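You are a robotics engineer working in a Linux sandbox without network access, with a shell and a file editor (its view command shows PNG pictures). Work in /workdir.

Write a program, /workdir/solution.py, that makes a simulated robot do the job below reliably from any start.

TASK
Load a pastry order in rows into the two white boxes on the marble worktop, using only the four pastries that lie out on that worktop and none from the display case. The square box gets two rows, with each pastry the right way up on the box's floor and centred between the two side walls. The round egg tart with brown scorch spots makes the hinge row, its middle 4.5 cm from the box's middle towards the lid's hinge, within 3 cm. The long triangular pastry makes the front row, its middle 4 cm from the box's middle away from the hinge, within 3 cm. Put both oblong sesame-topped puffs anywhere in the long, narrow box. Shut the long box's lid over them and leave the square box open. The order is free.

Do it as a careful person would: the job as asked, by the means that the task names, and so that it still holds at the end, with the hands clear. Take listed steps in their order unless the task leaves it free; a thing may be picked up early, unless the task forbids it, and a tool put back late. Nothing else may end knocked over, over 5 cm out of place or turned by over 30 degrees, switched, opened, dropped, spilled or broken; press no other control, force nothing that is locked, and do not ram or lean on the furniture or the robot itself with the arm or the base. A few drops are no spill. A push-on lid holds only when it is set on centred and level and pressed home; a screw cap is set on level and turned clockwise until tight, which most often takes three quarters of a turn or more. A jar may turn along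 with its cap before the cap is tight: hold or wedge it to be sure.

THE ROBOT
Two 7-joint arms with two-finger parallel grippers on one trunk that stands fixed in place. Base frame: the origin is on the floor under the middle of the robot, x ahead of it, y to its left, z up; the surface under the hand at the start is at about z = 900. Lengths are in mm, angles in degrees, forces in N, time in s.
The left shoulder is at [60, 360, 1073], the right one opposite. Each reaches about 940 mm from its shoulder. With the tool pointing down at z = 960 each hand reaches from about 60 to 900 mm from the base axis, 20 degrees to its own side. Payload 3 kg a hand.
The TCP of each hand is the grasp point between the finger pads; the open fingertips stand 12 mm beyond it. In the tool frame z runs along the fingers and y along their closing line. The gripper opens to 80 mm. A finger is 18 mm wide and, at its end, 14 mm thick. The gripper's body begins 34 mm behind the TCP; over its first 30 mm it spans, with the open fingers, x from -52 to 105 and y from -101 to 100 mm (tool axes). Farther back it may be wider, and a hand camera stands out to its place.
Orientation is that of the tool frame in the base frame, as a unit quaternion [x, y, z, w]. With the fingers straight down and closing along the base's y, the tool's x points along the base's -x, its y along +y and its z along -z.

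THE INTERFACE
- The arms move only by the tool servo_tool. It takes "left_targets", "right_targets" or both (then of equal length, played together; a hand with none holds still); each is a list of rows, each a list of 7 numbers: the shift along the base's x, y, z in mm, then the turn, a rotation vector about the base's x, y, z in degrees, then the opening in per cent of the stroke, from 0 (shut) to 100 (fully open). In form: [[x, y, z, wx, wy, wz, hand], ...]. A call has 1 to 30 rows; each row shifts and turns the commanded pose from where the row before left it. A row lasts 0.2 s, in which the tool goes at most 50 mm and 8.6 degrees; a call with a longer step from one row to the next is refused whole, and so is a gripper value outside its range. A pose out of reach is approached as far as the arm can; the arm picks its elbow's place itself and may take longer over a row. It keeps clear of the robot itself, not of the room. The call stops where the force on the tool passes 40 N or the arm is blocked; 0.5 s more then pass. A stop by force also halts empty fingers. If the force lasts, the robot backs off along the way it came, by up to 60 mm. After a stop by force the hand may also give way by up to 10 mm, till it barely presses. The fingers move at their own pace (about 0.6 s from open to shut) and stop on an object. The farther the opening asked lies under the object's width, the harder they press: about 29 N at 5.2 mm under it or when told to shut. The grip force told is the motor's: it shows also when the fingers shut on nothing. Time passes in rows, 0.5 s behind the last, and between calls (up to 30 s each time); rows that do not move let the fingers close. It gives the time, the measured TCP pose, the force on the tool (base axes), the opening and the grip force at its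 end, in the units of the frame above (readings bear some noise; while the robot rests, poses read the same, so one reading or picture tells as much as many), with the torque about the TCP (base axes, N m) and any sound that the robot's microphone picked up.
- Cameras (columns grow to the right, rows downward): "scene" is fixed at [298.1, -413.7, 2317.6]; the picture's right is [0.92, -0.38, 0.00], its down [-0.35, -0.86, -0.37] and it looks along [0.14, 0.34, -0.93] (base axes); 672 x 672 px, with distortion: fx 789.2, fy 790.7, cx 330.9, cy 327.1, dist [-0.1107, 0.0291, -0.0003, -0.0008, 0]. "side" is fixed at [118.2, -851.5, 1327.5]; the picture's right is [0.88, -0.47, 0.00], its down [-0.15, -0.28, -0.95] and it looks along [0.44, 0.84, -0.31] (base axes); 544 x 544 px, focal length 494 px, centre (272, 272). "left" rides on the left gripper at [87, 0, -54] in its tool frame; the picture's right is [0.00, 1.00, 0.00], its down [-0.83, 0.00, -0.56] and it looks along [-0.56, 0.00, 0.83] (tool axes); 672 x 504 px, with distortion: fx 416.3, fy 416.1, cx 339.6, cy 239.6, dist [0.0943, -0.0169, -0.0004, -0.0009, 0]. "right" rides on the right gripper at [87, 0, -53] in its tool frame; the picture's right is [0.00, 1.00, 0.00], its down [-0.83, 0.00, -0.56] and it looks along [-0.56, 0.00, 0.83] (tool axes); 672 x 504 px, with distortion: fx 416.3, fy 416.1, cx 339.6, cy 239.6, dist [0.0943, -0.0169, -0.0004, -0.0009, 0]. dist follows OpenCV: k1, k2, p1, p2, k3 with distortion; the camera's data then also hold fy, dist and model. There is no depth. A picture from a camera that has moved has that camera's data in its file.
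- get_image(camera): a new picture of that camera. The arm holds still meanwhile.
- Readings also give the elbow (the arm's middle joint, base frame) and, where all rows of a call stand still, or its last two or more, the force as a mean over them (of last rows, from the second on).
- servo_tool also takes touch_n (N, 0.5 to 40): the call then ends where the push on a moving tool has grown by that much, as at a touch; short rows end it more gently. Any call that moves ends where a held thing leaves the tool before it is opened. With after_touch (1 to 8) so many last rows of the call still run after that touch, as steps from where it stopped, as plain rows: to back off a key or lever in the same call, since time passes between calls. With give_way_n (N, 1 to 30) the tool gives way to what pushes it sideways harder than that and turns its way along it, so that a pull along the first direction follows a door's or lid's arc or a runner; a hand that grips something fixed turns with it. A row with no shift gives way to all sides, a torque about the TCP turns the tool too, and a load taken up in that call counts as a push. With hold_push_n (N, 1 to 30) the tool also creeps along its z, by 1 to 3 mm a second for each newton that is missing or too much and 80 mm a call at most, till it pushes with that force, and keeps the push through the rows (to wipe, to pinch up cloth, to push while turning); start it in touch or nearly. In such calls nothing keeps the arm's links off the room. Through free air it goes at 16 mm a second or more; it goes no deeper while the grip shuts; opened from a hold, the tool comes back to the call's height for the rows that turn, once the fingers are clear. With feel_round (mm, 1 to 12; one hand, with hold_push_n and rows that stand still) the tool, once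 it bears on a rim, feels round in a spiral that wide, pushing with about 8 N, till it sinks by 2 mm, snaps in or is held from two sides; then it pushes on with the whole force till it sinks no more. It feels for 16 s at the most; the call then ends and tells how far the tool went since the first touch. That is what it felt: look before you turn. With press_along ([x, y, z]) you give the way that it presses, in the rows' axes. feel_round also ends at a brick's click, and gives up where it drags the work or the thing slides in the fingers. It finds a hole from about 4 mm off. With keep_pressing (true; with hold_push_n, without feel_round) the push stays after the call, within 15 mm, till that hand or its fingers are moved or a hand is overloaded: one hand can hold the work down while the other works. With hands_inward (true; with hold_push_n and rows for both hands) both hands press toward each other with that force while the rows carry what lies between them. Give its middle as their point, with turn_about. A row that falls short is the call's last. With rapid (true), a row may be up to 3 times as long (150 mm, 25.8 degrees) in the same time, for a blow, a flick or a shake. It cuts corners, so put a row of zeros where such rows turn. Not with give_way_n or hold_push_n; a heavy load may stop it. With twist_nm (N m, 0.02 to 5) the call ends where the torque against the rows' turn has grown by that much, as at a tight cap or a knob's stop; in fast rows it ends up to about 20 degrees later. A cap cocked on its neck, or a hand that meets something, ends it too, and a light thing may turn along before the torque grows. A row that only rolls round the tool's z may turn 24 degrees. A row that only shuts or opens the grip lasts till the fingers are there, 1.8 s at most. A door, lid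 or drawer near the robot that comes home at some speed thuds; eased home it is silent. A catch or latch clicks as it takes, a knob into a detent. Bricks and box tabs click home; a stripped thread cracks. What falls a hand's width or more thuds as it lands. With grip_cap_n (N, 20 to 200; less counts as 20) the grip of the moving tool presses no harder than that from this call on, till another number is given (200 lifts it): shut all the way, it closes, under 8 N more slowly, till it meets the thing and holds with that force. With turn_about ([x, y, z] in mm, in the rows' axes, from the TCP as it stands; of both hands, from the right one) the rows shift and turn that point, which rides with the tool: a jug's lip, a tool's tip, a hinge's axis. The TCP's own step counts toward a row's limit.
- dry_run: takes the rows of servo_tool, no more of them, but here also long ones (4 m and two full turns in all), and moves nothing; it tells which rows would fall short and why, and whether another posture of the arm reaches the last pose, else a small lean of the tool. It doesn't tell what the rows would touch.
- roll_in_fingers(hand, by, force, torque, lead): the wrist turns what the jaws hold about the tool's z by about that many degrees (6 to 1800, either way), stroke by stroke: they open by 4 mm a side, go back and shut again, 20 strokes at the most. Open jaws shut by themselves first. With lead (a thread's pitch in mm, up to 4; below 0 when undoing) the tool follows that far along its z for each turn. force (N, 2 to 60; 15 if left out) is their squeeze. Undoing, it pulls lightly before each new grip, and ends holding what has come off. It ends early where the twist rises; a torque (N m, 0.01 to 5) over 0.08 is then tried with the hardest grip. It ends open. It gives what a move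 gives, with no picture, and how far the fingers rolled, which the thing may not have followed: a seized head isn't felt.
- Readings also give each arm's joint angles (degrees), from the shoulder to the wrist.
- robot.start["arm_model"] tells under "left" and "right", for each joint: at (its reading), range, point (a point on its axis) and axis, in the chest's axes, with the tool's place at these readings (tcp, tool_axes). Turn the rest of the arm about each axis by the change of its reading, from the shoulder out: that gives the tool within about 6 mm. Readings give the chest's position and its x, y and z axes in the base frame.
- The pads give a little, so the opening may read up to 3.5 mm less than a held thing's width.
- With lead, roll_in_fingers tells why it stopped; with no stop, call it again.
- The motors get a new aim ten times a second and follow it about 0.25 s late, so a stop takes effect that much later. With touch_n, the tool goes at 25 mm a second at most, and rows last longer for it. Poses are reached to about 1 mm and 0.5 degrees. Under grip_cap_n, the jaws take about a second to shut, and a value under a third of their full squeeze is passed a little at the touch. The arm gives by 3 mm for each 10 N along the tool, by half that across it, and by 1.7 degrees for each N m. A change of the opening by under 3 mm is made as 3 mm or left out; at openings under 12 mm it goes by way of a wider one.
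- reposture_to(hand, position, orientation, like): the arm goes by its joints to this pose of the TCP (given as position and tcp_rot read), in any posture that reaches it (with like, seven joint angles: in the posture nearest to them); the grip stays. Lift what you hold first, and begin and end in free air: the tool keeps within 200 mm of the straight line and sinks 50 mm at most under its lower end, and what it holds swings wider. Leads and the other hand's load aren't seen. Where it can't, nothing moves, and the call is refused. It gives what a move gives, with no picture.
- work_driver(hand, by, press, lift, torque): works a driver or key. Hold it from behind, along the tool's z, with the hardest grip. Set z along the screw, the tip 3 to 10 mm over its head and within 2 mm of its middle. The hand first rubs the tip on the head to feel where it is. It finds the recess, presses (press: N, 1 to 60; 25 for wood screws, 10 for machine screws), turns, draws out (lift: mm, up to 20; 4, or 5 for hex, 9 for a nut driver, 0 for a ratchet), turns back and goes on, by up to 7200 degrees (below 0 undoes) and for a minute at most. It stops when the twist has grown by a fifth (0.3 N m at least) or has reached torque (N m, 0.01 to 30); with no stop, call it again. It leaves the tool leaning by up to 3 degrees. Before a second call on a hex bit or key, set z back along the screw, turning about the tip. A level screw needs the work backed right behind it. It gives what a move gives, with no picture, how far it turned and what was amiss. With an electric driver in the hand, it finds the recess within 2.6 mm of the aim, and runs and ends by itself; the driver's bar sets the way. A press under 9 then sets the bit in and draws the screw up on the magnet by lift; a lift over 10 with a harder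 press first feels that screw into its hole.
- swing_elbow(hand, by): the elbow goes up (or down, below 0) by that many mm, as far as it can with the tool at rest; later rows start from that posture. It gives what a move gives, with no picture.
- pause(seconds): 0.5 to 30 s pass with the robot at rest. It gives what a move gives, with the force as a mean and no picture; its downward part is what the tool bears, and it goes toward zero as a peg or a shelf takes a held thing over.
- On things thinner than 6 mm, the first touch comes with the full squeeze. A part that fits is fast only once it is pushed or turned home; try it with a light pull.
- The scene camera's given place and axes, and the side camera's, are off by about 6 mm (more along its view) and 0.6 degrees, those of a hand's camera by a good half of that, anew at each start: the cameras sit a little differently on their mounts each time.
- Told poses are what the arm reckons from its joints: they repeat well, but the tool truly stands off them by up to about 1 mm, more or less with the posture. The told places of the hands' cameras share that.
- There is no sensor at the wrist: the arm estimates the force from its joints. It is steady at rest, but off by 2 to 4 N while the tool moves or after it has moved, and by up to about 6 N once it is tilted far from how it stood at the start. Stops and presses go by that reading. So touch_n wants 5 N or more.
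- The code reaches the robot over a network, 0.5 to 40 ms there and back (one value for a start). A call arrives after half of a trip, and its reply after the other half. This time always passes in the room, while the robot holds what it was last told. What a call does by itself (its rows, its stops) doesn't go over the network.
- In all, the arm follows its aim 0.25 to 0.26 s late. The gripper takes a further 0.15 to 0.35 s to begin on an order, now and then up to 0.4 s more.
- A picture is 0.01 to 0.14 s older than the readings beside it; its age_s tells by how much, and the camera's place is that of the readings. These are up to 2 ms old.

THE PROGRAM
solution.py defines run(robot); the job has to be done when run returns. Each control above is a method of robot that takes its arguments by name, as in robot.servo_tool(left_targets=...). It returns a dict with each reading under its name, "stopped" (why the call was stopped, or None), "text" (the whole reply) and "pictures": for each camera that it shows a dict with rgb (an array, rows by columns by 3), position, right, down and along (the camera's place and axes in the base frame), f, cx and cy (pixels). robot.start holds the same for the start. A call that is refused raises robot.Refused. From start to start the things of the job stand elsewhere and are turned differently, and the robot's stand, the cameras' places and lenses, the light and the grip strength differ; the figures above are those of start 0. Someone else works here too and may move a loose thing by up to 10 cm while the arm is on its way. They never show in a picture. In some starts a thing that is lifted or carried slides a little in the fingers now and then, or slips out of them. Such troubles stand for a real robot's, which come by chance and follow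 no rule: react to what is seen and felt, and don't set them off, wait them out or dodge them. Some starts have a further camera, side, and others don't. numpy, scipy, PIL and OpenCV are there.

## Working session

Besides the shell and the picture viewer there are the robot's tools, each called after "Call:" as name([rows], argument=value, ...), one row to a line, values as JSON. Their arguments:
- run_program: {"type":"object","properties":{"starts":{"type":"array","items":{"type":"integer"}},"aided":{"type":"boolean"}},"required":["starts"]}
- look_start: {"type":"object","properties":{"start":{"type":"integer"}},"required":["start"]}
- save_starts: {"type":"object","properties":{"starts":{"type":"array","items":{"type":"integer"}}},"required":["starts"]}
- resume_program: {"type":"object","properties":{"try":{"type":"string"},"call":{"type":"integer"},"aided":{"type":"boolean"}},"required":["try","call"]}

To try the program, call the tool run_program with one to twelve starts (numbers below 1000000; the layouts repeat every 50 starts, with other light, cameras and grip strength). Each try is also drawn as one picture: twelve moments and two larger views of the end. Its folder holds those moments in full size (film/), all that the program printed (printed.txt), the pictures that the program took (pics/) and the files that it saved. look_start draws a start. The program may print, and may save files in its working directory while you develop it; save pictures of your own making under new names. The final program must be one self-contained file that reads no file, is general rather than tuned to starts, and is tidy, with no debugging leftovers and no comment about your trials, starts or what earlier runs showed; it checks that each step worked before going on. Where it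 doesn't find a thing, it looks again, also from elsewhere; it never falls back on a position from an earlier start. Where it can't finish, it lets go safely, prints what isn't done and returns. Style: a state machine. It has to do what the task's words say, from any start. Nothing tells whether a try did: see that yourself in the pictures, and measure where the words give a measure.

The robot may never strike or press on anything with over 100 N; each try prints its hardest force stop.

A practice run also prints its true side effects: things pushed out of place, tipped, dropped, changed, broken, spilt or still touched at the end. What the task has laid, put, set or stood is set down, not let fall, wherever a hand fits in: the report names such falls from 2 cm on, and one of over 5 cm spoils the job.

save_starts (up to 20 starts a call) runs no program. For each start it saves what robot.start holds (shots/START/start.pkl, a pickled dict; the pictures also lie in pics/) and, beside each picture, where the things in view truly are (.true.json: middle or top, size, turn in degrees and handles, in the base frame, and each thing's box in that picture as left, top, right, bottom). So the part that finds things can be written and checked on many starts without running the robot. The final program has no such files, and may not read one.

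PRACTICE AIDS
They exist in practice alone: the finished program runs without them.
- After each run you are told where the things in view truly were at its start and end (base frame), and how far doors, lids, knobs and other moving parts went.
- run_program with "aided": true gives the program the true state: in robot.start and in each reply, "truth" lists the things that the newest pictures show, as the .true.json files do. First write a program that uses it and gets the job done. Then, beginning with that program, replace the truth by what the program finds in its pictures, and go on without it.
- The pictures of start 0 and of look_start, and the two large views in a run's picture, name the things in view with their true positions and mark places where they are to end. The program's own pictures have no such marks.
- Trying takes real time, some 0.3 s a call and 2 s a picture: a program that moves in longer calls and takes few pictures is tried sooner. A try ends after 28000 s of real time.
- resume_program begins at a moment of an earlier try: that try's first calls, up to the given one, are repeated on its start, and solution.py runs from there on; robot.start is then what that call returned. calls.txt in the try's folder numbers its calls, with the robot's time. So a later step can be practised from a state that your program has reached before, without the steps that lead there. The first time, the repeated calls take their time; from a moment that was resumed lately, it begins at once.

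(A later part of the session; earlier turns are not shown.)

```bash
cd /workdir && cat src/d_pastry.py src/e_arm.py
```

```text
# ---------------------------------------------------------------- pastries

class Shape:
    """A kind of pastry: a rounded polygon from above, drawn in by some mm at each height."""

    SPAN, SCALE = 130, 3

    def __init__(self, name, corners, rounding, profile, symmetry):
        self.name, self.corners, self.rounding, self.symmetry = name, corners, rounding, symmetry
        self.levels, self.insets = np.array(profile, float).T
        core = np.zeros((2 * self.SPAN * self.SCALE,) * 2, np.uint8)
        cv2.fillPoly(core, [np.round(np.add(corners, self.SPAN) * self.SCALE).astype(np.int32)], 1)
        inside, outside = (cv2.distanceTransform(m, cv2.DIST_L2, cv2.DIST_MASK_PRECISE) for m in (core, 1 - core))
        self.nearness = self.SPAN + rounding + (np.maximum(inside - 1, 0) - outside) / self.SCALE
        rim = outlines((self.nearness > self.SPAN).astype(np.uint8))[0]
        self.outline = rim[::3 * self.SCALE, 0] / self.SCALE - self.SPAN
        self.girth = norm(self.outline - np.roll(self.outline, 1, axis=0)).sum()
        self.size = np.array([*np.ptp(self.outline, axis=0), self.levels[-1]])
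        self.skin = np.vstack([np.c_[ring, np.full(len(ring), z)] for z, inset in profile for ring in
                               [outlines((self.nearness > self.SPAN + inset).astype(np.uint8))[0][::7 * self.SCALE, 0]
                                / self.SCALE - self.SPAN]])

    @cached_property
    def upturned(self):
        """The shape of the same pastry when it lies on its top."""
        profile = np.c_[self.size[2] + 1 - self.levels, self.insets][::-1]
        return Shape(self.name, np.multiply(self.corners, [-1, 1]), self.rounding, profile, self.symmetry)

    def beyond(self, points):
        """How far points (x, y) in the pastry's frame lie outside its outline."""
        return self.SPAN - sample(self.nearness, (points + self.SPAN) * self.SCALE)

    def distance(self, points):
        """Roughly how far points (x, y, z) in the pastry's frame lie outside it."""
        z, half = points[..., 2], self.size[2] / 2
        return np.maximum(self.beyond(points[..., :2]) + np.interp(z, self.levels, self.insets), abs(z - half) - half)

    def misses(self, eye, rays, origins, axes):
        """By how much each ray passes the pastry, for each of its poses; below 0 it goes through."""
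        eyes, rays = (eye - origins)[:, None] @ axes, rays @ axes
        reach = (self.levels - eyes[..., 2:]) / np.minimum(rays[..., 2:], -1e-3)
        points = eyes[..., None, :2] + rays[..., None, :2] * reach[..., None]
        return (self.beyond(points) + self.insets).min(-1)


SESAME = Shape("sesame puff", [(-28, -7), (28, -7), (28, 7), (-28, 7)], 16.8,
               [(3, 1.8), (9, 0), (15, 0), (21, 0.4), (26, 3), (30, 7.5), (34, 13.5), (38, 20)], 180)
TART = Shape("egg tart", [(0, 0)], 36.2, [(3, 13), (18, 4.5), (22, 0.5), (26, 0), (29, 2), (31, 4)], 15)
TRIANGLE = Shape("triangular pastry", [(-72, -31), (0, -33.5), (73, -31.5), (12, 19), (-2, 31.5), (-7, 32), (-19, 21)], 5.2,
                 [(3, 0.5), (8, 0), (13, 0), (18, 3), (23, 6), (28, 11), (32, 17), (36, 26)], 360)
SESAME_ON_EDGE = Shape("sesame puff", [(-30, -3.5), (30, -3.5), (30, 3.5), (-30, 3.5)], 14.8,
                       [(3, 6), (9, 3), (16, 0.5), (24, 0), (32, 0.5), (39, 3), (44, 6), (47, 11)], 180)


class Silhouette:
    """The outline of a golden patch in a view, as rays, less the parts where something covers it."""

    def __init__(self, view, contour, boxes, level=TABLE + 18):
        pixels = contour[::max(1, len(contour) // 90), 0].astype(float)
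        spots = view.ground(pixels, level)
        runs = (np.roll(spots, 2, axis=0) - np.roll(spots, -2, axis=0)) / 4
        clear = np.ones(len(pixels), bool)
        for step in ((4, 0), (-4, 0), (0, 4), (0, -4)):
            clear &= sample(view.free, pixels + step) > 0
            for box in boxes:
                clear &= ~box.hides(view.ground(pixels + step, level), view.eye)
        self.eye, self.spots, self.lengths = view.eye, spots, norm(runs[clear])
        self.rays = spots[clear] - view.eye
        # The far side is only the horizon of the pastry's top, so it tells less about its place.
        outward = spots[clear] - spots.mean(0)
        slant = np.maximum((outward * self.rays).sum(1) / (norm(outward) * (view.eye[2] - level) + 1), 0)
        self.blur = 1.3 + 1.5 * norm(spots.mean(0) - view.eye) / view.focal[0] + 1.5 * np.minimum(slant, 3)
        normals = np.cross(runs[clear], UP)[:, :2]
        self.weight = normals.T / ((self.lengths + 0.01) * self.blur ** 4) @ normals + 1e-3 * np.eye(2)
        self.floor = floor_at(spots.mean(0), boxes)
        self.area = cv2.contourArea(spots[:, :2].astype(np.float32))

    def rate(self, shape, origins, axes, slack=1.0):
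        """For each pose, the share of the shape's outline that this one follows."""
        miss, blur = shape.misses(self.eye, self.rays, origins, axes), self.blur * slack
        worth = 1.5 * np.exp(-(miss / blur) ** 2 / 2) - np.where(miss > 3 * blur, 0.15 * (miss < 30), 0.5)
        return worth @ self.lengths / shape.girth

    def fit(self, shape, near=None, within=np.inf):
        """The place (x, y, yaw) on the worktop at which the shape matches best, and its rating."""
        def rate(places, slack):
            return self.rate(shape, places * [1, 1, 0] + self.floor * UP, spin(UP, places[:, 2]), slack)

        spots = level_grid(self.spots.min(0), self.spots.max(0), 9, 0).reshape(-1, 3) * [1, 1, 0]
        if near is not None:
            spots = spots[norm((spots - near)[:, :2]) < within]
        if len(spots) == 0 or len(self.rays) < 10:
            return None, 0.0
        seeds = spots + np.arange(0, shape.symmetry, 15)[:, None, None] * UP
        starts = [best_of(lambda p: rate(p, 3), np.vstack(seeds[i:i + 4])) for i in range(0, len(seeds), 4)]
        place, _ = max((climb(lambda p: rate(p, 2), start, [3, 3, 5], 2) for start in [*starts, near] if start is not None),
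                       key=lambda fit: fit[1])
        return climb(lambda p: rate(p, 1), place, [1, 1, 1.5], 4)


def silhouettes(view, boxes):
    found = [Silhouette(view, contour, boxes) for contour in outlines(view.baked) if len(contour) > 40]
    return [s for s in found if 700 < s.area < 25000 and np.ptp(s.spots, axis=0).max() < 320]


class Pastry:
    """A pastry of some shape; its form is that shape as it lies, which a fall may change."""

    def __init__(self, shape, place):
        self.shape = self.form = shape
        self.forms = [shape, shape.upturned] + [SESAME_ON_EDGE] * (shape is SESAME)
        self.failures, self.oversize = [], 0
        self.expect(place)

    def expect(self, place):
        self.place, self.weight = place, np.zeros((2, 2))

    def see(self, place, weight):
        """Take in a sighting; earlier ones still count if they agree with it."""
        shift = (place - self.place)[:2]
        self.weight = weight + 0.7 * self.weight * (norm(shift) < 8)
        turn = 0 if self.shape is TART else wrap(place[2] - self.place[2], self.shape.symmetry)
        self.place = self.place + np.r_[np.linalg.solve(self.weight, weight @ shift), turn]

    @property
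    def misturned(self):
        """Whether it lies on its top although it has to be packed the right way up."""
        return self.form is not self.shape and self.shape is not SESAME

    @property
    def foot(self):
        return np.r_[self.place[:2], TABLE]

    @property
    def skin(self):
        return placed(self.form.skin, self.place)


def find_pastries(views, boxes, wanted):
    """The wanted pastries that the views agree on; views agree only on what lies on the worktop."""
    sightings = [(shape, *s.fit(shape), s.weight) for view in views for s in silhouettes(view, boxes)
                 for shape in dict.fromkeys(wanted)]
    sightings = sorted((s for s in sightings if s[2] > 0.3), key=lambda s: s[2])
    rated = []
    for shape, place, rating, _ in sightings:
        same = [(p, r, w) for s, p, r, w in sightings if s is shape and math.dist(p[:2], place[:2]) < 15]
        if rating > (0.5 if len(same) > 1 else 0.7):
            pastry = Pastry(shape, place)
            for other, _, weight in same:
                pastry.see(other, weight)
            rated.append((rating + sum(r ** 3 for _, r, _ in same), pastry))
    found, wanted = [], list(wanted)
    for _, pastry in sorted(rated, key=lambda r: -r[0]):
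        if pastry.shape in wanted and all(norm((p.skin - pastry.foot)[:, :2]).min() > 15
                                          and norm(p.foot - pastry.foot) > 35 for p in found):
            wanted.remove(pastry.shape)
            found.append(pastry)
    return found


# ---------------------------------------------------------------- arms

# A pose is (x, y, z, yaw, pitch, roll). With the last three at 0 the fingers point down and the
# camera is on the robot's side; yaw is not wrapped, so it also tells which way the wrist is wound.
OPEN, TOUCH, BRISK, GENTLE = 80.0, 7.0, 90.0, 35.0
CAMERA, GAZE = np.array([87.0, 0.0, -54.0]), np.array([-0.56, 0.0, 0.83])
# Blocks as (x0, x1, y0, y1, z0, z1) in the tool frame, mirrored in y; the fingers' y counts from the pad.
FINGER_BLOCKS = np.array([(-9, 9, 0, 15, -7, 11), (-10, 10, 4, 21, -16, -6), (-10, 10, 10, 26, -36, -15)], float)
HAND_BLOCKS = np.array([(-17, 17, -102, 102, -60, -34), (-23, 23, -102, 102, -108, -55), (-52, 0, -17, 17, -84, -44),
                        (-44, 44, -30, 30, -160, -108)], float)
HAND_RODS = (((93, 0, -63), (92, 0, -63), 20), ((20, 0, -96), (85, 0, -68), 8), ((0, 0, -140), (0, 0, -260), 46))


def tool_axes(poses):
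    poses = np.asarray(poses, float)
    return spin(UP, poses[..., 3]) @ np.diag([-1.0, 1, -1]) @ spin((0, 1, 0), poses[..., 4]) @ spin((1, 0, 0), poses[..., 5])


def shifted(pose, shift):
    return pose + np.r_[shift, 0, 0, 0]


def at_height(pose, z):
    return np.r_[pose[:2], z, pose[3:]]


def between(poses, step, turn):
    """The poses, with more put in so that none is more than a step or a turn from the next."""
    dense = [poses[0]]
    for a, b in zip(poses, poses[1:]):
        count = max(1, math.ceil(max(norm((b - a)[:3]) / step, abs(b - a)[3:].sum() / turn)))
        dense += list(np.linspace(a, b, count + 1)[1:])
    return np.array(dense)


def rod_distance(points, a, b):
    offset, rod = points - a, b - a
    share = np.clip((offset * rod).sum(-1) / (rod * rod).sum(-1), 0, 1)
    return norm(offset - share[..., None] * rod)


def eased(stopped):
    """Whether a move was stopped because the grip eased; only a look tells whether the load has gone."""
    return "left the tool" in (stopped or "")


class Arm:
    """One arm: its kinematics and bulk, its moves and its camera."""

    def __init__(self, robot, hand):
        self.robot, self.hand, self.side = robot, hand, 1 if hand == "left" else -1
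        model, chest = robot.start["arm_model"][hand], np.array(robot.start["chest axes"])
        origin = np.array(robot.start["chest position"])
        self.rest, self.limits = np.array(model["at"]), np.array(model["range"])
        self.pivots, self.axles = np.array(model["point"]) @ chest + origin, np.array(model["axis"]) @ chest
        self.axles /= norm(self.axles)[:, None]
        self.rest_tcp = np.array(model["tcp"]) @ chest + origin
        self.rest_axes = Rotation.from_matrix((np.array(model["tool_axes"]) @ chest).T).as_matrix()
        self.shoulder = self.pivots[0]
        self.rods = HAND_RODS + (((0, 0, -130), (0, 64 * self.side, -130), 32),)
        self.mount = np.zeros((2, 3))
        self.note(robot.start)
        self.aim, self.asked = self.pose, min(self.gap, OPEN)

    def winding(self, pose):
        """By how many half turns the pose has the wrist wound from the middle of its range."""
        return (pose[3] - bearing(pose[:3] - self.shoulder) - self.side * self.limits[6].mean()) / 180

    def wound(self, pose):
        """The pose with its yaw taken into the range that the wrist can turn through."""
        return pose - np.array([0, 0, 0, 360, 0, 0]) * round(self.winding(pose) / 2)

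    def lookout(self, angle, from_behind=False):
        """A pose high over the worktop, so many degrees outward from straight ahead of the shoulder."""
        radius, rise, turn, pitch = (640, 430, 180, 20) if from_behind else (410, 460, 0, 13)
        spot = self.shoulder + radius * heading(self.side * angle)
        return self.wound(np.r_[spot[:2], TABLE + rise, self.side * angle + turn, pitch, 0])

    def chain(self, joints):
        turn, shift = np.tile(np.eye(3), (len(joints), 1, 1)), np.zeros((len(joints), 3))
        pivots, axles = [], []
        for j, (pivot, axle) in enumerate(zip(self.pivots, self.axles)):
            pivots.append(turn @ pivot + shift)
            axles.append(turn @ axle)
            turn = turn @ spin(axle, joints[:, j] - self.rest[j])
            shift = pivots[-1] - turn @ pivot
        return turn @ self.rest_tcp + shift, turn @ self.rest_axes, np.stack(pivots, 1), np.stack(axles, 1)

    def solve(self, poses):
        """Joint angles with the elbow up for each pose, and whether they reach it with room to spare."""
        out = poses[:, :3] - self.shoulder
        azimuth, goal = np.degrees(np.arctan2(out[:, 1], out[:, 0])), tool_axes(poses)
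        joints = np.tile([0.0, 20, 0, 95, 0, 100, 0], (len(poses), 1))
        joints[:, 0], joints[:, 6] = -self.side * azimuth, self.side * (poses[:, 3] - azimuth)
        for _ in range(14):
            tcp, axes, pivots, axles = self.chain(joints)
            error = np.hstack([(poses[:, :3] - tcp) / 300, np.cross(axes, goal, axis=1).sum(2) / 2])
            effect = np.dstack([np.cross(axles, tcp[:, None] - pivots) / 300, axles])
            effect[:, 2] = 0
            step = (effect @ np.linalg.solve(effect.transpose(0, 2, 1) @ effect + 1e-3 * np.eye(6), error[..., None]))[..., 0]
            joints += np.degrees(step / np.maximum(1, abs(step).max(1, keepdims=True) / 0.5))
        spare = np.minimum(joints - self.limits[:, 0], self.limits[:, 1] - joints).min(1)
        return joints, (norm(error) < 0.003) & (spare > 4) & (joints[:, 3] > 40)

    def clearance(self, poses, gap, obstacles, load=None):
        """Least distance of the hand, wrist, forearm and load from the obstacle points, for each pose."""
        joints, reached = self.solve(poses)
        _, axes, pivots, axles = self.chain(joints)
        blocks = np.vstack([FINGER_BLOCKS + np.array([0, 0, 1, 1, 0, 0]) * gap / 2, HAND_BLOCKS]).astype(np.float32)
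        corners = np.array([[(x, side * y, z) for side in (-1, 1) for x, y, z in itertools.product(*block.reshape(3, 2))]
                            for block in blocks])
        room = np.full(len(poses), -99.0)
        for i in np.flatnonzero(reached):
            tcp, up = poses[i, :3], axes[i, 2]
            points = obstacles - tcp
            near = (points[:, 2] > -100) & (norm(points[:, :2]) < 150 + np.maximum(points[:, 2], 0))
            points = (points[near] @ axes[i]).astype(np.float32)
            tips, *others = tcp[2] - TABLE + np.r_[(corners @ up).min(1), np.dot(HAND_RODS[0][0], up) - HAND_RODS[0][2]]
            least = min(4 * tips + 10, *others)  # The fingertips alone may skim the worktop.
            if len(points):
                x, y, z = points[:, :1], abs(points[:, 1:2]), points[:, 2:]
                over = [np.maximum(blocks[:, 2 * k] - v, v - blocks[:, 2 * k + 1]) for k, v in enumerate((x, y, z))]
                deepest = np.maximum.reduce(over).min()
                least = min(least, deepest if deepest < 0 else np.sqrt(sum(np.maximum(o, 0) ** 2 for o in over).min()))
                wrist, back = (pivots[i, 5] - tcp) @ axes[i], axles[i, 4] @ axes[i]
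                back = back * np.sign(axles[i, 4] @ (pivots[i, 3] - pivots[i, 5]))
                aside = self.side * np.cross(wrist, UP) / norm(wrist[:2])
                rods = self.rods + (() if points[:, 2].min() > -110 else (
                    (wrist * UP, wrist, 52), (wrist, wrist + 80 * aside, 59),
                    (wrist + 88 * aside, wrist + 80 * aside + 150 * back, 48),
                    (wrist + 45 * aside + 180 * back, wrist + 300 * back, 62)))
                for a, b, radius in rods:
                    least = min(least, rod_distance(points, np.float32(a), np.float32(b)).min() - radius)
                if load is not None:
                    least = min(least, load.distance(points))
            room[i] = min(least, 30)
        return room

    def note(self, reply):
        self.gap, self.squeeze = reply[self.hand + "_finger_gap"], reply[self.hand + "_grasp_force"]
        self.support = reply[self.hand + "_ft_force"][2]
        self.tcp = np.array(reply[self.hand + "_position"], float)
        self.axes = Rotation.from_quat(reply[self.hand + "_tcp_rot"]).as_matrix()
        yaw, pitch, roll = Rotation.from_matrix(self.axes @ np.diag([-1.0, 1, -1])).as_euler("ZYX", degrees=True)
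        about = bearing(self.tcp - self.shoulder) + self.side * reply[self.hand + "_joint angles"][6]
        self.pose = np.r_[self.tcp, about + wrap(yaw - about), pitch, -roll]

    def servo(self, rows, **options):
        rows = [[*map(float, row), float(self.asked / OPEN * 100)] for row in rows]
        reply = self.robot.servo_tool(**{self.hand + "_targets": rows}, **options)
        self.note(reply)
        return reply["stopped"]

    def follow(self, goal, speed, touch=None):
        """Go straight to a pose. Gives the reason if a force stopped the hand on the way."""
        for _ in range(8):
            poses = between([self.aim, goal], speed * 0.2, min(8.0, speed / 15))
            axes = Rotation.from_matrix(tool_axes(poses))
            rows = np.hstack([np.diff(poses[:, :3], axis=0), (axes[1:] * axes[:-1].inv()).as_rotvec(degrees=True)])
            calls = (self.servo(rows[i:i + 30], **({"touch_n": touch} if touch else {})) for i in range(0, len(rows), 30))
            stopped = next(filter(None, calls), None)
            off = self.pose - goal
            self.aim = self.pose if stopped or norm(off[:3]) > 2 or norm(off[3:]) > 1.5 else goal
            if not eased(stopped):
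                break
        return stopped

    def go(self, goal, speed):
        stopped = self.follow(goal, speed)
        if not stopped and self.aim is not goal:
            stopped = self.follow(goal, speed / 2)
        if stopped or norm(self.pose - goal) > 6:
            raise Trouble(f"the {self.hand} hand did not get there: {stopped or 'out of reach'}")

    def lower(self, goal, speed, touch=TOUCH):
        """Go to a pose, stopping at a touch. Tells whether the hand got there."""
        self.follow(goal, speed, touch)
        return norm(self.tcp - goal[:3]) < 4

    def wedge(self, gap):
        """Rise, set the jaws to a gap and ease them down the pastry's sides. Tells whether they got back down.

        This presses soft food much less than closing the jaws on it does.
        """
        z = self.aim[2]
        self.go(shifted(self.aim, 27 * UP), GENTLE)
        self.jaws(gap)
        self.asked += 1.0  # Too small a change to move the jaws; it keeps them from clamping once they touch.
        free = self.support
        for _ in range(25):
            if self.tcp[2] < z + 0.8 or self.aim[2] < z - 3 or self.support - free > 15:
                break
            self.step_down(min(2.5, self.tcp[2] - z))
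        self.wait(0.5)
        return self.tcp[2] < z + 3.5

    def bear_down(self, force, depth):
        """Go down in tiny steps till the fingertips bear on something with a force. Tells whether they do."""
        readings = []
        for _ in range(round(depth / 0.7)):
            self.step_down(0.7)
            readings.append(self.support)
            if self.support - np.percentile(readings, 40) > force:
                self.wait(0.6)
                if self.support - np.percentile(readings, 40) > force:
                    return True
        return False

    def step_down(self, step):
        stopped = self.servo([(0, 0, -step, 0, 0, 0)])
        self.aim = self.pose if stopped else shifted(self.aim, -step * UP)

    def swing(self, *poses):
        """Go through poses in free air by the joints, which keeps the elbow up."""
        for pose, joints in zip(poses, self.solve(np.array(poses))[0]):
            for _ in range(4):
                reply = self.robot.reposture_to(hand=self.hand, position=pose[:3].tolist(), like=joints.tolist(),
                                                orientation=Rotation.from_matrix(tool_axes(pose)).as_quat().tolist())
                self.note(reply)
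                if not eased(reply["stopped"]):
                    break
            self.aim = self.pose
            if norm(self.pose - pose) > 15:
                raise Trouble(f"the {self.hand} arm was held up")
        self.wait(0.6)
        self.aim = self.pose

    def glide(self, goal, obstacles, load=None):
        """Swing along the straight line to a pose. The joints move in arcs, so the pieces are short where room is scarce."""
        poses = between([self.aim, goal], 150, 90)
        for _ in range(3):
            joints, middles = self.solve(poses)[0], (poses[1:] + poses[:-1]) / 2
            tcp, axes, _, _ = self.chain((joints[1:] + joints[:-1]) / 2)
            stray = norm(tcp - middles[:, :3]) + 100 * norm(axes - tool_axes(middles)).max(1)
            room = [self.clearance(np.linspace(a, b, 7), self.gap, obstacles, load).min() for a, b in zip(poses, poses[1:])]
            split = np.flatnonzero(stray > np.maximum(room, 5) / 4)
            poses = np.insert(poses, split + 1, middles[split], axis=0)
        self.swing(*poses[1:])

    def jaws(self, gap):
        if gap != self.asked:
            self.asked = gap
            self.servo([np.zeros(6)])
            self.wait(1.0)

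    def wait(self, seconds):
        self.note(self.robot.pause(seconds=seconds))

    def pinch(self):
        """The force between the jaws, as a mean of the noisy readings."""
        total = self.squeeze
        for _ in range(4):
            self.wait(0.5)
            total += self.squeeze
        return total / 5

    def holds(self):
        return self.squeeze > 0.9 or self.pinch() > 0.33

    def look(self):
        picture = self.robot.get_image(camera=self.hand)["pictures"][self.hand]
        return View(picture, self.tcp, self.axes, self.gap, self.mount)

    def pan(self, poses):
        """Views from poses high over the worktop; the hand then goes back to rest."""
        views = []
        for pose in poses:
            self.swing(pose)
            views.append(self.look())
        self.swing(self.lookout(45))
        return views
```

```bash
cd /workdir && cat src/f_plan.py
```

```text
# ---------------------------------------------------------------- the worktop

class Load:
    """A pastry in the hand: its pose in the tool frame, and the pattern that it showed when gripped."""

    BLURS, DOUBT = (9.0, 2.5), 5.0

    def __init__(self, shape, foot, yaw, view):
        self.shape = shape
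        self.origin, self.axes = (foot - view.tcp) @ view.axes, view.axes.T @ spin(UP, yaw)
        self.seat, self.level, self.recognised = self.origin, self.axes[:, 2], True
        pixels = np.argwhere(cv2.erode(view.free, disc(12))[::8, ::8])[:, ::-1] * 8
        points = (view.eye - foot + view.rays(pixels)[:, None] * np.arange(25, 170)[:, None]) @ spin(UP, yaw)
        distances = np.maximum(shape.distance(points), 0)
        near = (distances.min(1) < 8) & (sample(cv2.dilate(view.baked, disc(14)), pixels) > 0)
        if near.sum() < 50:
            raise Trouble(f"the {shape.name} does not show between the fingers")
        self.points = points[near, distances[near].argmin(1)]
        self.pattern = {blur: sample(view.detail(blur), pixels[near]) for blur in self.BLURS}

    @property
    def steady(self):
        """Whether the pastry has neither tilted nor sunk much since it was gripped."""
        return self.level @ self.axes[:, 2] > math.cos(math.radians(14)) and (self.seat - self.origin) @ self.level < 9

    def distance(self, points):
        """Least distance from points in the tool frame; a pastry that looks different may have swung down."""
        least = self.shape.distance((points - self.origin) @ self.axes).min()
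        if not self.recognised:
            least = min(least, rod_distance(points, np.zeros(3), self.level * (8 - self.shape.size[0] / 2)).min() - 28)
        return least - self.DOUBT

    def track(self, view, top):
        """Follow the pastry's slide and tilt between the fingers. Tells whether it is still seen there."""
        details = {blur: view.detail(blur) for blur in self.BLURS}
        shown = np.flatnonzero(~top.hides((self.points @ self.axes.T + self.origin) @ view.axes.T + view.tcp - 4 * UP, view.eye))

        def moved(changes):
            turns = spin((0, 1, 0), changes[:, 3]) @ spin(UP, changes[:, 4])
            return changes[:, :3] + turns @ self.origin, turns @ self.axes

        def rate(changes, blur, chosen=shown):
            origins, axes = moved(changes)
            pixels = view.pixel((self.points[chosen] @ axes.transpose(0, 2, 1) + origins[:, None]) @ view.axes.T + view.tcp)
            seen, pattern = sample(details[blur], pixels), self.pattern[blur][chosen]
            return seen @ pattern / (norm(seen) * norm(pattern) + 1e-6) - abs(changes).sum(1) / 400

        coarse, fine = self.BLURS
        seeds = np.array(list(itertools.product(range(-16, 17, 2), (-2, 0, 2), range(0, 13, 2), range(-24, 25, 4), (0,))), float)
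        seed = best_of(lambda c: rate(c, coarse, shown[::1 + len(shown) // 300]), seeds)
        rough, likeness = climb(lambda c: rate(c, coarse), seed, [1, 1, 1, 2, 2], 2)
        exact, rating = max((climb(lambda c: rate(c, fine), start, [0.4, 0.4, 0.4, 0.8, 0.8], 2) for start in (rough, 0 * rough)),
                            key=lambda fit: fit[1])
        self.recognised = rating > 0.4 or likeness > 0.75
        if self.recognised:
            (self.origin,), (self.axes,) = moved((exact if rating > 0.4 else rough)[None])
        return self.recognised

    def pose_for(self, place, floor, like):
        """The hand's pose, leaning like the given one, that sets the pastry down at a place."""
        pose = like.copy()
        if self.shape is not TART:
            pose[3] += wrap(place[2] - bearing(tool_axes(pose) @ self.axes[:, 0]), 180)
        middle = self.shape.size[2] / 2 * UP
        pose[:3] = np.r_[place[:2], floor + 1] + middle - tool_axes(pose) @ (self.origin + self.axes @ middle)
        pose[2] = max(pose[2], like[2])
        return pose


def lattice(start, goal, pitch, spread):
    """Poses all round two given ones, turned like them or in between; with a spread, also beyond them and upright."""
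    turns = list(between([start, goal], np.inf, pitch / 1.5)[:, 3:])
    if spread:
        turns += [turn * [1, 0, 0] for turn in turns] + [end[3:] + [side * spread, 0, 0] for end in (start, goal) for side in (-1, 1)]
    spots = [level_grid(np.minimum(start, goal) - 220, np.maximum(start, goal) + 250, pitch, z) for z in (105, 200, 270, 355)]
    exits = [shifted(end, far * way) for end in (start, goal) for far in (30, 70, 120, 180)
             for way in (UP, *(heading(end[3] + turn) for turn in range(0, 360, 45)))]
    return np.array(exits + [(*spot, *turn) for spot in np.reshape(spots, (-1, 3)) for turn in turns])


class Worktop:
    """What is known to be where, and the ways for a hand to move among it."""

    def __init__(self):
        self.square, self.long = Box("square box", 180, 180, 50, 115), Box("long box", 190, 100, 52, 98)
        self.boxes = (self.square, self.long)
        self.pastries = []
        self.clutter = np.zeros((0, 3))
        self.feet = np.zeros((0, 3))
        self.ahead = 0.0

    def find_wall(self, views):
        """Direction and distance of the wall, from the dark joint along its foot."""
        grid = level_grid(self.feet.min(0) - 100, self.feet.max(0) + 450, 4, 0)
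        dark, looks = np.zeros((2, *grid.shape[:2]))
        for view in views:
            seen = view.shows(view.free, grid)
            dark += seen * np.tanh(sample(cv2.morphologyEx(view.shade, cv2.MORPH_BLACKHAT, disc(5)), view.pixel(grid)) / 0.3)
            looks += seen
        lines = []
        for ahead in bearing(self.feet.min(0) + self.feet.max(0)) + np.arange(-40, 40, 0.4):
            front = (self.feet @ heading(ahead)).min()
            steps = np.maximum((grid @ heading(ahead) - front - 400) // 4, 0).astype(int).ravel()
            profile = np.bincount(steps, dark.ravel()) / (np.bincount(steps, looks.ravel()) + 300)
            contrast = profile[5:-4] - np.maximum(profile[1:-8], profile[9:])
            lines.append((contrast.max(), ahead, front + 422 + 4 * contrast.argmax()))
        return max(lines)[1:]

    def chart(self, views):
        """Note where there surely is worktop, what else stands on it, and the wall behind."""
        frames = [placed(box.wire(box.lid, 10)[0], box.place) for box in self.boxes]
        things = np.vstack([p.skin for p in self.pastries] + frames)
        self.feet = np.vstack([self.feet, things[things[:, 2] < TABLE + 5]])
        self.ahead, wall = self.find_wall(views)
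        wall = max(wall - 15, (things @ heading(self.ahead)).max() + 60)
        found = [placed(np.array([(wall, y, z) for y in range(-800, 800, 30) for z in range(0, 400, 30)]), (0, 0, self.ahead))]
        low, high = self.feet.min(0) - 300, self.feet.max(0) + 300
        found += [self.carve(views, [view.dark | view.baked for view in views], level_grid(low, high, 6, z), 3) for z in (30, 55, 80)]
        found += [self.carve(views, [view.red for view in views], level_grid(low, high, 6, z), 0) for z in (12, 26)]
        found = np.vstack(found)
        self.clutter = found[(KDTree(things).query(found)[0] > 15) & ~np.any([box.covers(found, 5) for box in self.boxes], axis=0)
                             & (found @ heading(self.ahead) > (self.feet @ heading(self.ahead)).min() - 40)]

    def carve(self, views, masks, grid, least):
        """The outline of the points that nearly all views show within their masks, less the known pastries."""
        points = grid.reshape(-1, 3)
        looks, hits = np.zeros((2, len(points)))
        for view, mask in zip(views, masks):
            mask = cv2.dilate(mask, disc(2))
            for pastry in self.pastries:
                cv2.fillConvexPoly(mask, cv2.convexHull(np.int32(view.pixel(pastry.skin).clip(-2000, 2000))), 0)
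            seen = view.shows(view.free, points) & ~self.square.hides(points, view.eye) & ~self.long.hides(points, view.eye)
            looks += seen
            hits += seen & view.shows(mask, points)
        solid = cv2.morphologyEx(np.uint8(hits > 0.74 * looks).reshape(grid.shape[:2]), cv2.MORPH_OPEN, disc(least))
        return grid[solid > cv2.erode(solid, disc(1))]

    def move_box(self, box, place):
        """Take a box to stand at another place, and with it what lies inside."""
        for pastry in self.pastries:
            if box.covers(pastry.foot, -15):
                spot = placed(box.local(pastry.foot)[None], place)[0]
                pastry.expect(np.r_[spot[:2], pastry.place[2] + wrap(place[2] - box.place[2])])
        box.place = place

    def others(self, box):
        return [other for other in self.boxes if other is not box]

    def hides(self, points, eye):
        """Which of the points of one thing the boxes or the clutter hide from the eye."""
        near = self.clutter[rod_distance(self.clutter, points.mean(0), eye) < 100]
        return np.any([*(box.hides(points, eye) for box in self.boxes), *(rod_distance(near[:, None], points, eye) < 11)], axis=0)

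    def supports(self, places, margin):
        """Whether places lie on the worktop by a margin: near where things were seen, and not in front of them all."""
        feet, spots = (points[..., :2] @ spin(UP, self.ahead)[:2, :2] for points in (self.feet, places))
        return np.minimum(spots - feet.min(0) + [0, 130], feet.max(0) - spots + [90, 130]).min(-1) > margin

    def obstacles(self, without=None):
        """Points of all that a hand must keep off, but for one pastry or for one box's lid."""
        parts = [self.clutter] + [p.skin for p in self.pastries if p is not without]
        return np.vstack(parts + [box.skin(box.panels(box.lid)[:4 if box is without else 6]) for box in self.boxes])

    def route(self, arm, start, goal, obstacles, load=None):
        """Poses that lead from start to goal in straight lines; a load stays low and over the worktop."""
        ends = np.array([start, goal])
        own = np.maximum(arm.clearance(ends, arm.gap, obstacles, load), -8)

        def clear(poses):
            needed = (own - 2 + norm(poses[:, None, :3] - ends[:, :3]) / 12).min(1)
            return arm.clearance(poses, arm.gap, obstacles, load) >= np.minimum(needed, 16)

        def cheapest(poses, reach, toll):
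            poses = np.vstack([ends, poses])
            tree = KDTree(poses * [1, 1, 1, 1.5, 1.5, 1.5])
            legs = tree.sparse_distance_matrix(tree, reach, output_type="coo_matrix")
            risks = self.risk(poses[:, :3]) if load else np.ones(len(poses))
            legs.data = (legs.data + toll) * (risks[legs.row] + risks[legs.col])
            return poses[cheapest_path(legs.tocsr(), lambda a, b: clear(between(poses[[a, b]], 18, 8)[1:]).all())]

        path = cheapest(np.zeros((0, 6)), np.inf, 1)
        for pitch, spread in ((90, 0), (55, 0), (55, 40))[bool(load):]:
            if len(path) == 0:
                poses = lattice(start, goal, pitch, spread)
                path = cheapest(poses[clear(poses)], 2 * pitch + 5, 5)
        if len(path) == 0:
            raise Trouble(f"no free way for the {arm.hand} hand")
        return cheapest(path[1:-1], np.inf, 60)

    def risk(self, points):
        """How bad it would be to lose a pastry at each of the points."""
        return (points[:, 2] - TABLE) / 200 + 3 * ~self.supports(points, 0) + sum(0.3 * box.covers(points, 30) for box in self.boxes)

    def viewpoint(self, arms, points, distances, views, lowest):
        """The arm and pose that best show the points, from another side than the given views do."""
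        middle, obstacles, options = points.mean(0), self.obstacles(), []
        for arm in arms:
            poses = np.array([(0, 0, 0, yaw, pitch, 0) for yaw in range(0, 360, 30) for pitch in (-15, 5, 25)], float)
            poses = np.array([arm.wound(shifted(pose, middle - tool_axes(pose) @ (CAMERA + GAZE * distance)))
                              for pose in poses for distance in distances])
            for pose in poses[(arm.clearance(poses, OPEN, obstacles) > 25) & (poses[:, 2] > lowest)]:
                axes = tool_axes(pose)
                eye = pose[:3] + axes @ CAMERA
                fresh = min([norm(axes @ GAZE - view.frame[2]) for view in views] + [0.6])
                effort = norm(pose - arm.aim) / 4000 + norm(eye - middle) / 1000
                options.append((fresh - self.hides(points, eye).mean() - effort, arm, pose))
        if not options:
            raise Trouble("no place to look from")
        return max(options, key=lambda option: option[0])[1:]


# ---------------------------------------------------------------- plans

class Means(Enum):
    LIFT = auto()
    PUSH = auto()
    DRAG = auto()


@dataclass(frozen=True)
class Grip:
    """Where the fingers go in a pastry's frame, their openings, and the heights, turns and leans that will do."""
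    means: Means
    x: float
    y: float
    heights: tuple
    wide: float
    release: float
    snug: float = 0
    holding: float = 0
    turns: tuple = (0, 180)
    rolls: tuple = (0,)

    @cached_property
    def holds(self):
        """(cost, (pitch, roll)), the surest hold first."""
        return sorted((abs(pitch) / 6 + abs(roll), (pitch, roll)) for pitch in PITCHES for roll in self.rolls)

    def pose(self, place, z, turn, hold):
        return np.r_[placed(np.array([[self.x, self.y, 0]]), place)[0, :2], z, place[2] + turn, hold]

    def run_up(self, place):
        """How the fingers travel before a push meets the pastry."""
        return 6.0 * heading(place[2] + self.turns[0]) * (self.means is Means.PUSH)


def pushing(shape, way, gap=34):
    """The grip in which the sides of both fingers touch a pastry to push it that way."""
    faces = np.array([(9, side * (gap / 2 + y), 0) for side in (-1, 1) for y in (0, 12)]) @ spin(UP, -way)
    back = next(d for d in range(120, 0, -1) if shape.beyond((faces - d * heading(way))[:, :2]).min() < 0)
    return Grip(Means.PUSH, *(-back * heading(way))[:2], (22, 27), gap, gap, turns=(way, way + 180))


PITCHES = (0, -5, -9, -13, -18, -25, -33, 8, 16, 25, 33, 42, 52)
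ROLLS, ALL_ROUND = (0, -5, 5, -10, 10), tuple(range(0, 360, 15))
LIFTS = {SESAME: Grip(Means.LIFT, 0, 0, (20, 23), wide=52, release=52, snug=47, holding=41.6, rolls=ROLLS),
         TART: Grip(Means.LIFT, 0, 0, (21, 24), wide=80, release=77, snug=73, holding=65.3, turns=ALL_ROUND),
         TRIANGLE: Grip(Means.LIFT, -6, 0, (14, 16), wide=80, release=77, snug=75, holding=64.8, turns=(3.5, 183.5), rolls=ROLLS[:3])}
PUSHES = {SESAME: [pushing(SESAME, way) for way in (90, -90)] + [pushing(SESAME, way, 20) for way in (0, 180)],
          TART: [pushing(TART, way) for way in range(0, 360, 45)],
          TRIANGLE: [pushing(TRIANGLE, way) for way in (90, -90)]}
DRAGS = {SESAME: Grip(Means.DRAG, 0, 0, (44,), wide=20, release=20, turns=ALL_ROUND),
         TART: Grip(Means.DRAG, 0, 0, (40,), wide=24, release=24, turns=ALL_ROUND),
         TRIANGLE: Grip(Means.DRAG, 0, -8, (44,), wide=16, release=16, turns=ALL_ROUND)}


def way_out(pose, boxed=False):
    """The poses by which a hand rises from a pastry; it looks from the last of them."""
    return np.array([pose, shifted(pose, 30 * UP), shifted(pose, 30 * UP + (55 * UP if boxed else -40 * tool_axes(pose)[:, 2]))])


def tightness(room):
    return np.where(room < 0.5, np.inf, np.maximum(9 - room, 0) ** 2 / 8)


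@dataclass
class Stand:
    """A hand's pose at a pastry that lies at a place."""
    cost: float
    arm: Arm
    hold: tuple
    pose: np.ndarray
    place: np.ndarray


@dataclass
class Move:
    """A pastry's move, into its box (boxed) or to another place; the cost includes the moves that must follow."""
    cost: float
    pastry: Pastry
    grip: Grip
    pick: Stand
    put: Stand
    boxed: bool

    def place_under(self, pose):
        """The place over which the pastry is while the hand has this pose."""
        return self.pick.place + (pose - self.pick.pose)[[0, 1, 3]]


class Planner:
    """Finds the next move for one pastry."""

    def __init__(self, top, arms, pastry):
        self.top, self.arms, self.pastry, self.shape = top, arms, pastry, pastry.shape
        self.grip, self.obstacles = LIFTS[pastry.shape], top.obstacles(pastry)

    @cached_property
    def targets(self):
        """Free places in its box at which the pastry may be set down, each with a cost."""
        if self.shape is SESAME:
            box, options = self.top.long, [(side * x, 0, 90, abs(x - 37) / 4) for side in (-1, 1) for x in (37, 40, 33)]
        elif self.shape is TART:
            box, options = self.top.square, [(x, y, 90, abs(x) / 2 + (45 - y) / 3) for x in (0, -8, 8) for y in (45, 40, 35)]
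        else:
            box, options = self.top.square, [(0, -21, turn, 0) for turn in (0, 180)]
        places = [(np.r_[box.at(x, y)[:2], box.place[2] + turn], cost) for x, y, turn, cost in options]
        return [(place, cost) for place, cost in places if self.elbow_room(place) > 0]

    def stand(self, arm, grip, hold, places, gap, boxed=False, near=None):
        """The cheapest way to stand at any of the places with this hold, or None."""
        turns = [turn for turn in grip.turns if not boxed or abs(wrap(turn, 180)) < 20]
        heights = grip.heights[0] + np.arange(0, 10, 3) if boxed else grip.heights
        options = [(cost + (z - heights[0]) / 2, arm.wound(grip.pose(place, floor_at(place, self.top.boxes) + z, turn, hold)), place)
                   for (place, cost), turn, z in itertools.product(places, turns, heights)]
        if near is not None:
            options = [min(options, key=lambda option: norm(option[1] - near))]
        costs, poses, places = map(np.array, zip(*options))
        if norm(poses[:, :2] - arm.shoulder[:2]).min() > 880:
            return None
        room = arm.clearance(poses, gap, self.obstacles)
        costs = costs + np.array([arm.winding(pose) for pose in poses]) ** 4 + (30 - room) / 40
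        costs += sum(abs(poses[:, 3] - failed.pose[3]) < 40 for failed in self.pastry.failures if failed.arm is arm and not boxed)
        best, limit = None, np.inf
        for i in np.argsort(costs + tightness(room)):
            if costs[i] + tightness(room[i]) >= limit:
                break
            way = way_out(poses[i], boxed)
            cost = costs[i] + tightness(arm.clearance(between(way, 14, 10), gap, self.obstacles).min())
            if cost < limit and not boxed:
                cost += self.blindness(way[0 if grip.means is Means.LIFT else 1], places[i])
            if cost < limit:
                best, limit = Stand(cost, arm, hold, poses[i], places[i]), cost
        return best

    def blindness(self, pose, place):
        """The cost of the boxes hiding the pastry's near half from the hand's camera."""
        skin, eye = placed(self.shape.skin, place), pose[:3] + tool_axes(pose) @ CAMERA
        hidden = self.top.hides(skin[np.argsort(norm(skin - eye))[:len(skin) // 2]], eye).mean()
        return 20 * hidden ** 2 if hidden < 0.5 else np.inf

    def pick(self, arm, grip, hold, near=None):
        place = self.pastry.place - grip.run_up(self.pastry.place)
        return self.stand(arm, grip, hold, [(place, 0)], grip.wide, near=near)

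    def put(self, arm, hold):
        return self.stand(arm, self.grip, hold, self.targets, self.grip.release, boxed=True)

    def cheapest(self, grip, stand, spread):
        """What stand(arm, hold) gives for the holds that cost at most a spread more than each arm's best."""
        found = []
        for arm in self.arms:
            limit = np.inf
            for cost, hold in grip.holds:
                cost += 2 * sum(failed.arm is arm and failed.hold == hold for failed in self.pastry.failures)
                if cost < limit and (option := stand(arm, hold)):
                    option.cost += cost
                    limit = min(limit, option.cost + spread)
                    found.append(option)
        return sorted(found, key=lambda option: option.cost)

    @cached_property
    def puts(self):
        return self.cheapest(self.grip, self.put, 4) if self.targets else []

    def direct(self):
        """The move that brings the pastry into its box in one go, or None."""
        best, limit = None, np.inf
        for put in self.puts:
            if put.cost < limit and (pick := self.pick(put.arm, self.grip, put.hold)) and pick.cost + put.cost < limit:
                limit = pick.cost + put.cost
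                best = Move(limit, self.pastry, self.grip, pick, put, True)
        return best

    def slide(self, grip, pick, place, margin):
        """The move that slides the pastry straight to a place, or None if something is in the way."""
        turn = pick.pose[3] - pick.place[2]
        start, end = (grip.pose(p, pick.pose[2], turn, pick.hold) for p in (self.pastry.place, place))
        room = pick.arm.clearance(between([start, *way_out(end)], 12, 6), grip.release, self.obstacles).min()
        gaps = [self.elbow_room(p) for p in np.linspace(self.pastry.place, place, 12)]
        if room > 0.5 and min(gaps) > min(gaps[0] - 1, margin):
            put = Stand(tightness(room) + 3 * (grip.means is Means.DRAG), pick.arm, pick.hold, end, place)
            return Move(pick.cost + put.cost, self.pastry, grip, pick, put, False)
        return None

    def elbow_room(self, place):
        low = self.obstacles[self.obstacles[:, 2] < TABLE + 40]
        return self.shape.beyond(((low - np.r_[place[:2], 0]) @ spin(UP, place[2]))[:, :2]).min()

    def landing(self, move, load):
        """The poses that take the carried pastry down to the nearest roomy spot; none if there is no such spot."""
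        arm, options = move.pick.arm, []
        for far, way in [(0, 0), *itertools.product((30, 60, 90, 130), range(0, 360, 30))]:
            over = shifted(arm.aim, far * heading(way))
            place = move.place_under(over)
            room, floor = self.elbow_room(place), floor_at(place, self.top.boxes)
            if room > 7 and self.top.supports(place, 20):
                down = at_height(over, move.pick.pose[2] + floor - floor_at(move.pick.place, self.top.boxes))
                cost = far + 3 * max(25 - room, 0) + 15 * (floor - TABLE)
                options += [(cost, [shifted(arm.aim, 40 * UP), shifted(over, 40 * UP), down]),
                            (cost + 60, [over, down])] if far else [(cost, [down])]
        for _, poses in sorted(options, key=lambda option: option[0]):
            if arm.clearance(between([arm.aim, *poses], 14, 10)[1:], self.grip.release, self.obstacles, load).min() > 0.5:
                return poses
        return []

    def nudge(self, spot):
        """The move that pushes the pastry, which lies in its box, up to a spot; or None."""
        place = self.pastry.place
        grip = max(PUSHES[self.shape], key=lambda g: g.run_up(place) @ (spot - self.pastry.foot))
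        picks = self.cheapest(grip, lambda arm, hold: self.pick(arm, grip, hold), 1)
        goal = np.r_[spot[:2], place[2] + wrap(self.top.square.place[2] - place[2], 180) * (self.shape is TRIANGLE)]
        return next(filter(None, (self.slide(grip, pick, goal, -3) for pick in picks)), None)

    def staging(self):
        """A move to a place on the worktop from where the pastry can go into its box, or None."""
        start = self.pastry.place
        puts = [put for arm in self.arms for put in [p for p in self.puts if p.arm is arm][:4]]
        grips = [self.grip, *PUSHES[self.shape], DRAGS[self.shape]]
        picks = [(grip, pick) for grip in grips
                 for pick in self.cheapest(grip, lambda arm, hold, g=grip: self.pick(arm, g, hold), 1)[:3]]
        steps = [(far / 40 + abs(turn) / 20, far * heading(start[2] + way) + turn * UP)
                 for far in (25, 45, 70, 100, 130, 170, 220, 280) for way in range(0, 360, 15)
                 for turn in ((0,) if self.shape is TART else (0, -20, 20, -45, 45, 90))]
        best, limit = None, np.inf
        for cost, step in sorted(steps, key=lambda s: s[0]) if puts and picks else ():
            place = start + step
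            if cost + min(p.cost for p in puts) + min(p.cost for _, p in picks) >= limit:
                break
            if not self.top.supports(place, 20) or self.elbow_room(place) < 12:
                continue
            onward = [(put, self.stand(put.arm, self.grip, put.hold, [(place, 0)], self.grip.wide + 10)) for put in puts]
            cost += min((put.cost + 3 * pick.cost for put, pick in onward if pick), default=np.inf)
            for grip, pick in picks:
                if cost + pick.cost >= limit:
                    continue
                if grip.means is Means.LIFT:
                    put = self.stand(pick.arm, grip, pick.hold, [(place, 0)], grip.release)
                    move = put and Move(pick.cost + put.cost, self.pastry, grip, pick, put, False)
                else:
                    ahead = grip.means is Means.DRAG or abs(wrap(bearing(step) - bearing(grip.run_up(start)))) < 16
                    move = ahead and step[2] == 0 and self.slide(grip, pick, place, 4)
                if move and cost + move.cost < limit:
                    move.cost += cost
                    best, limit = move, move.cost
        return best
```

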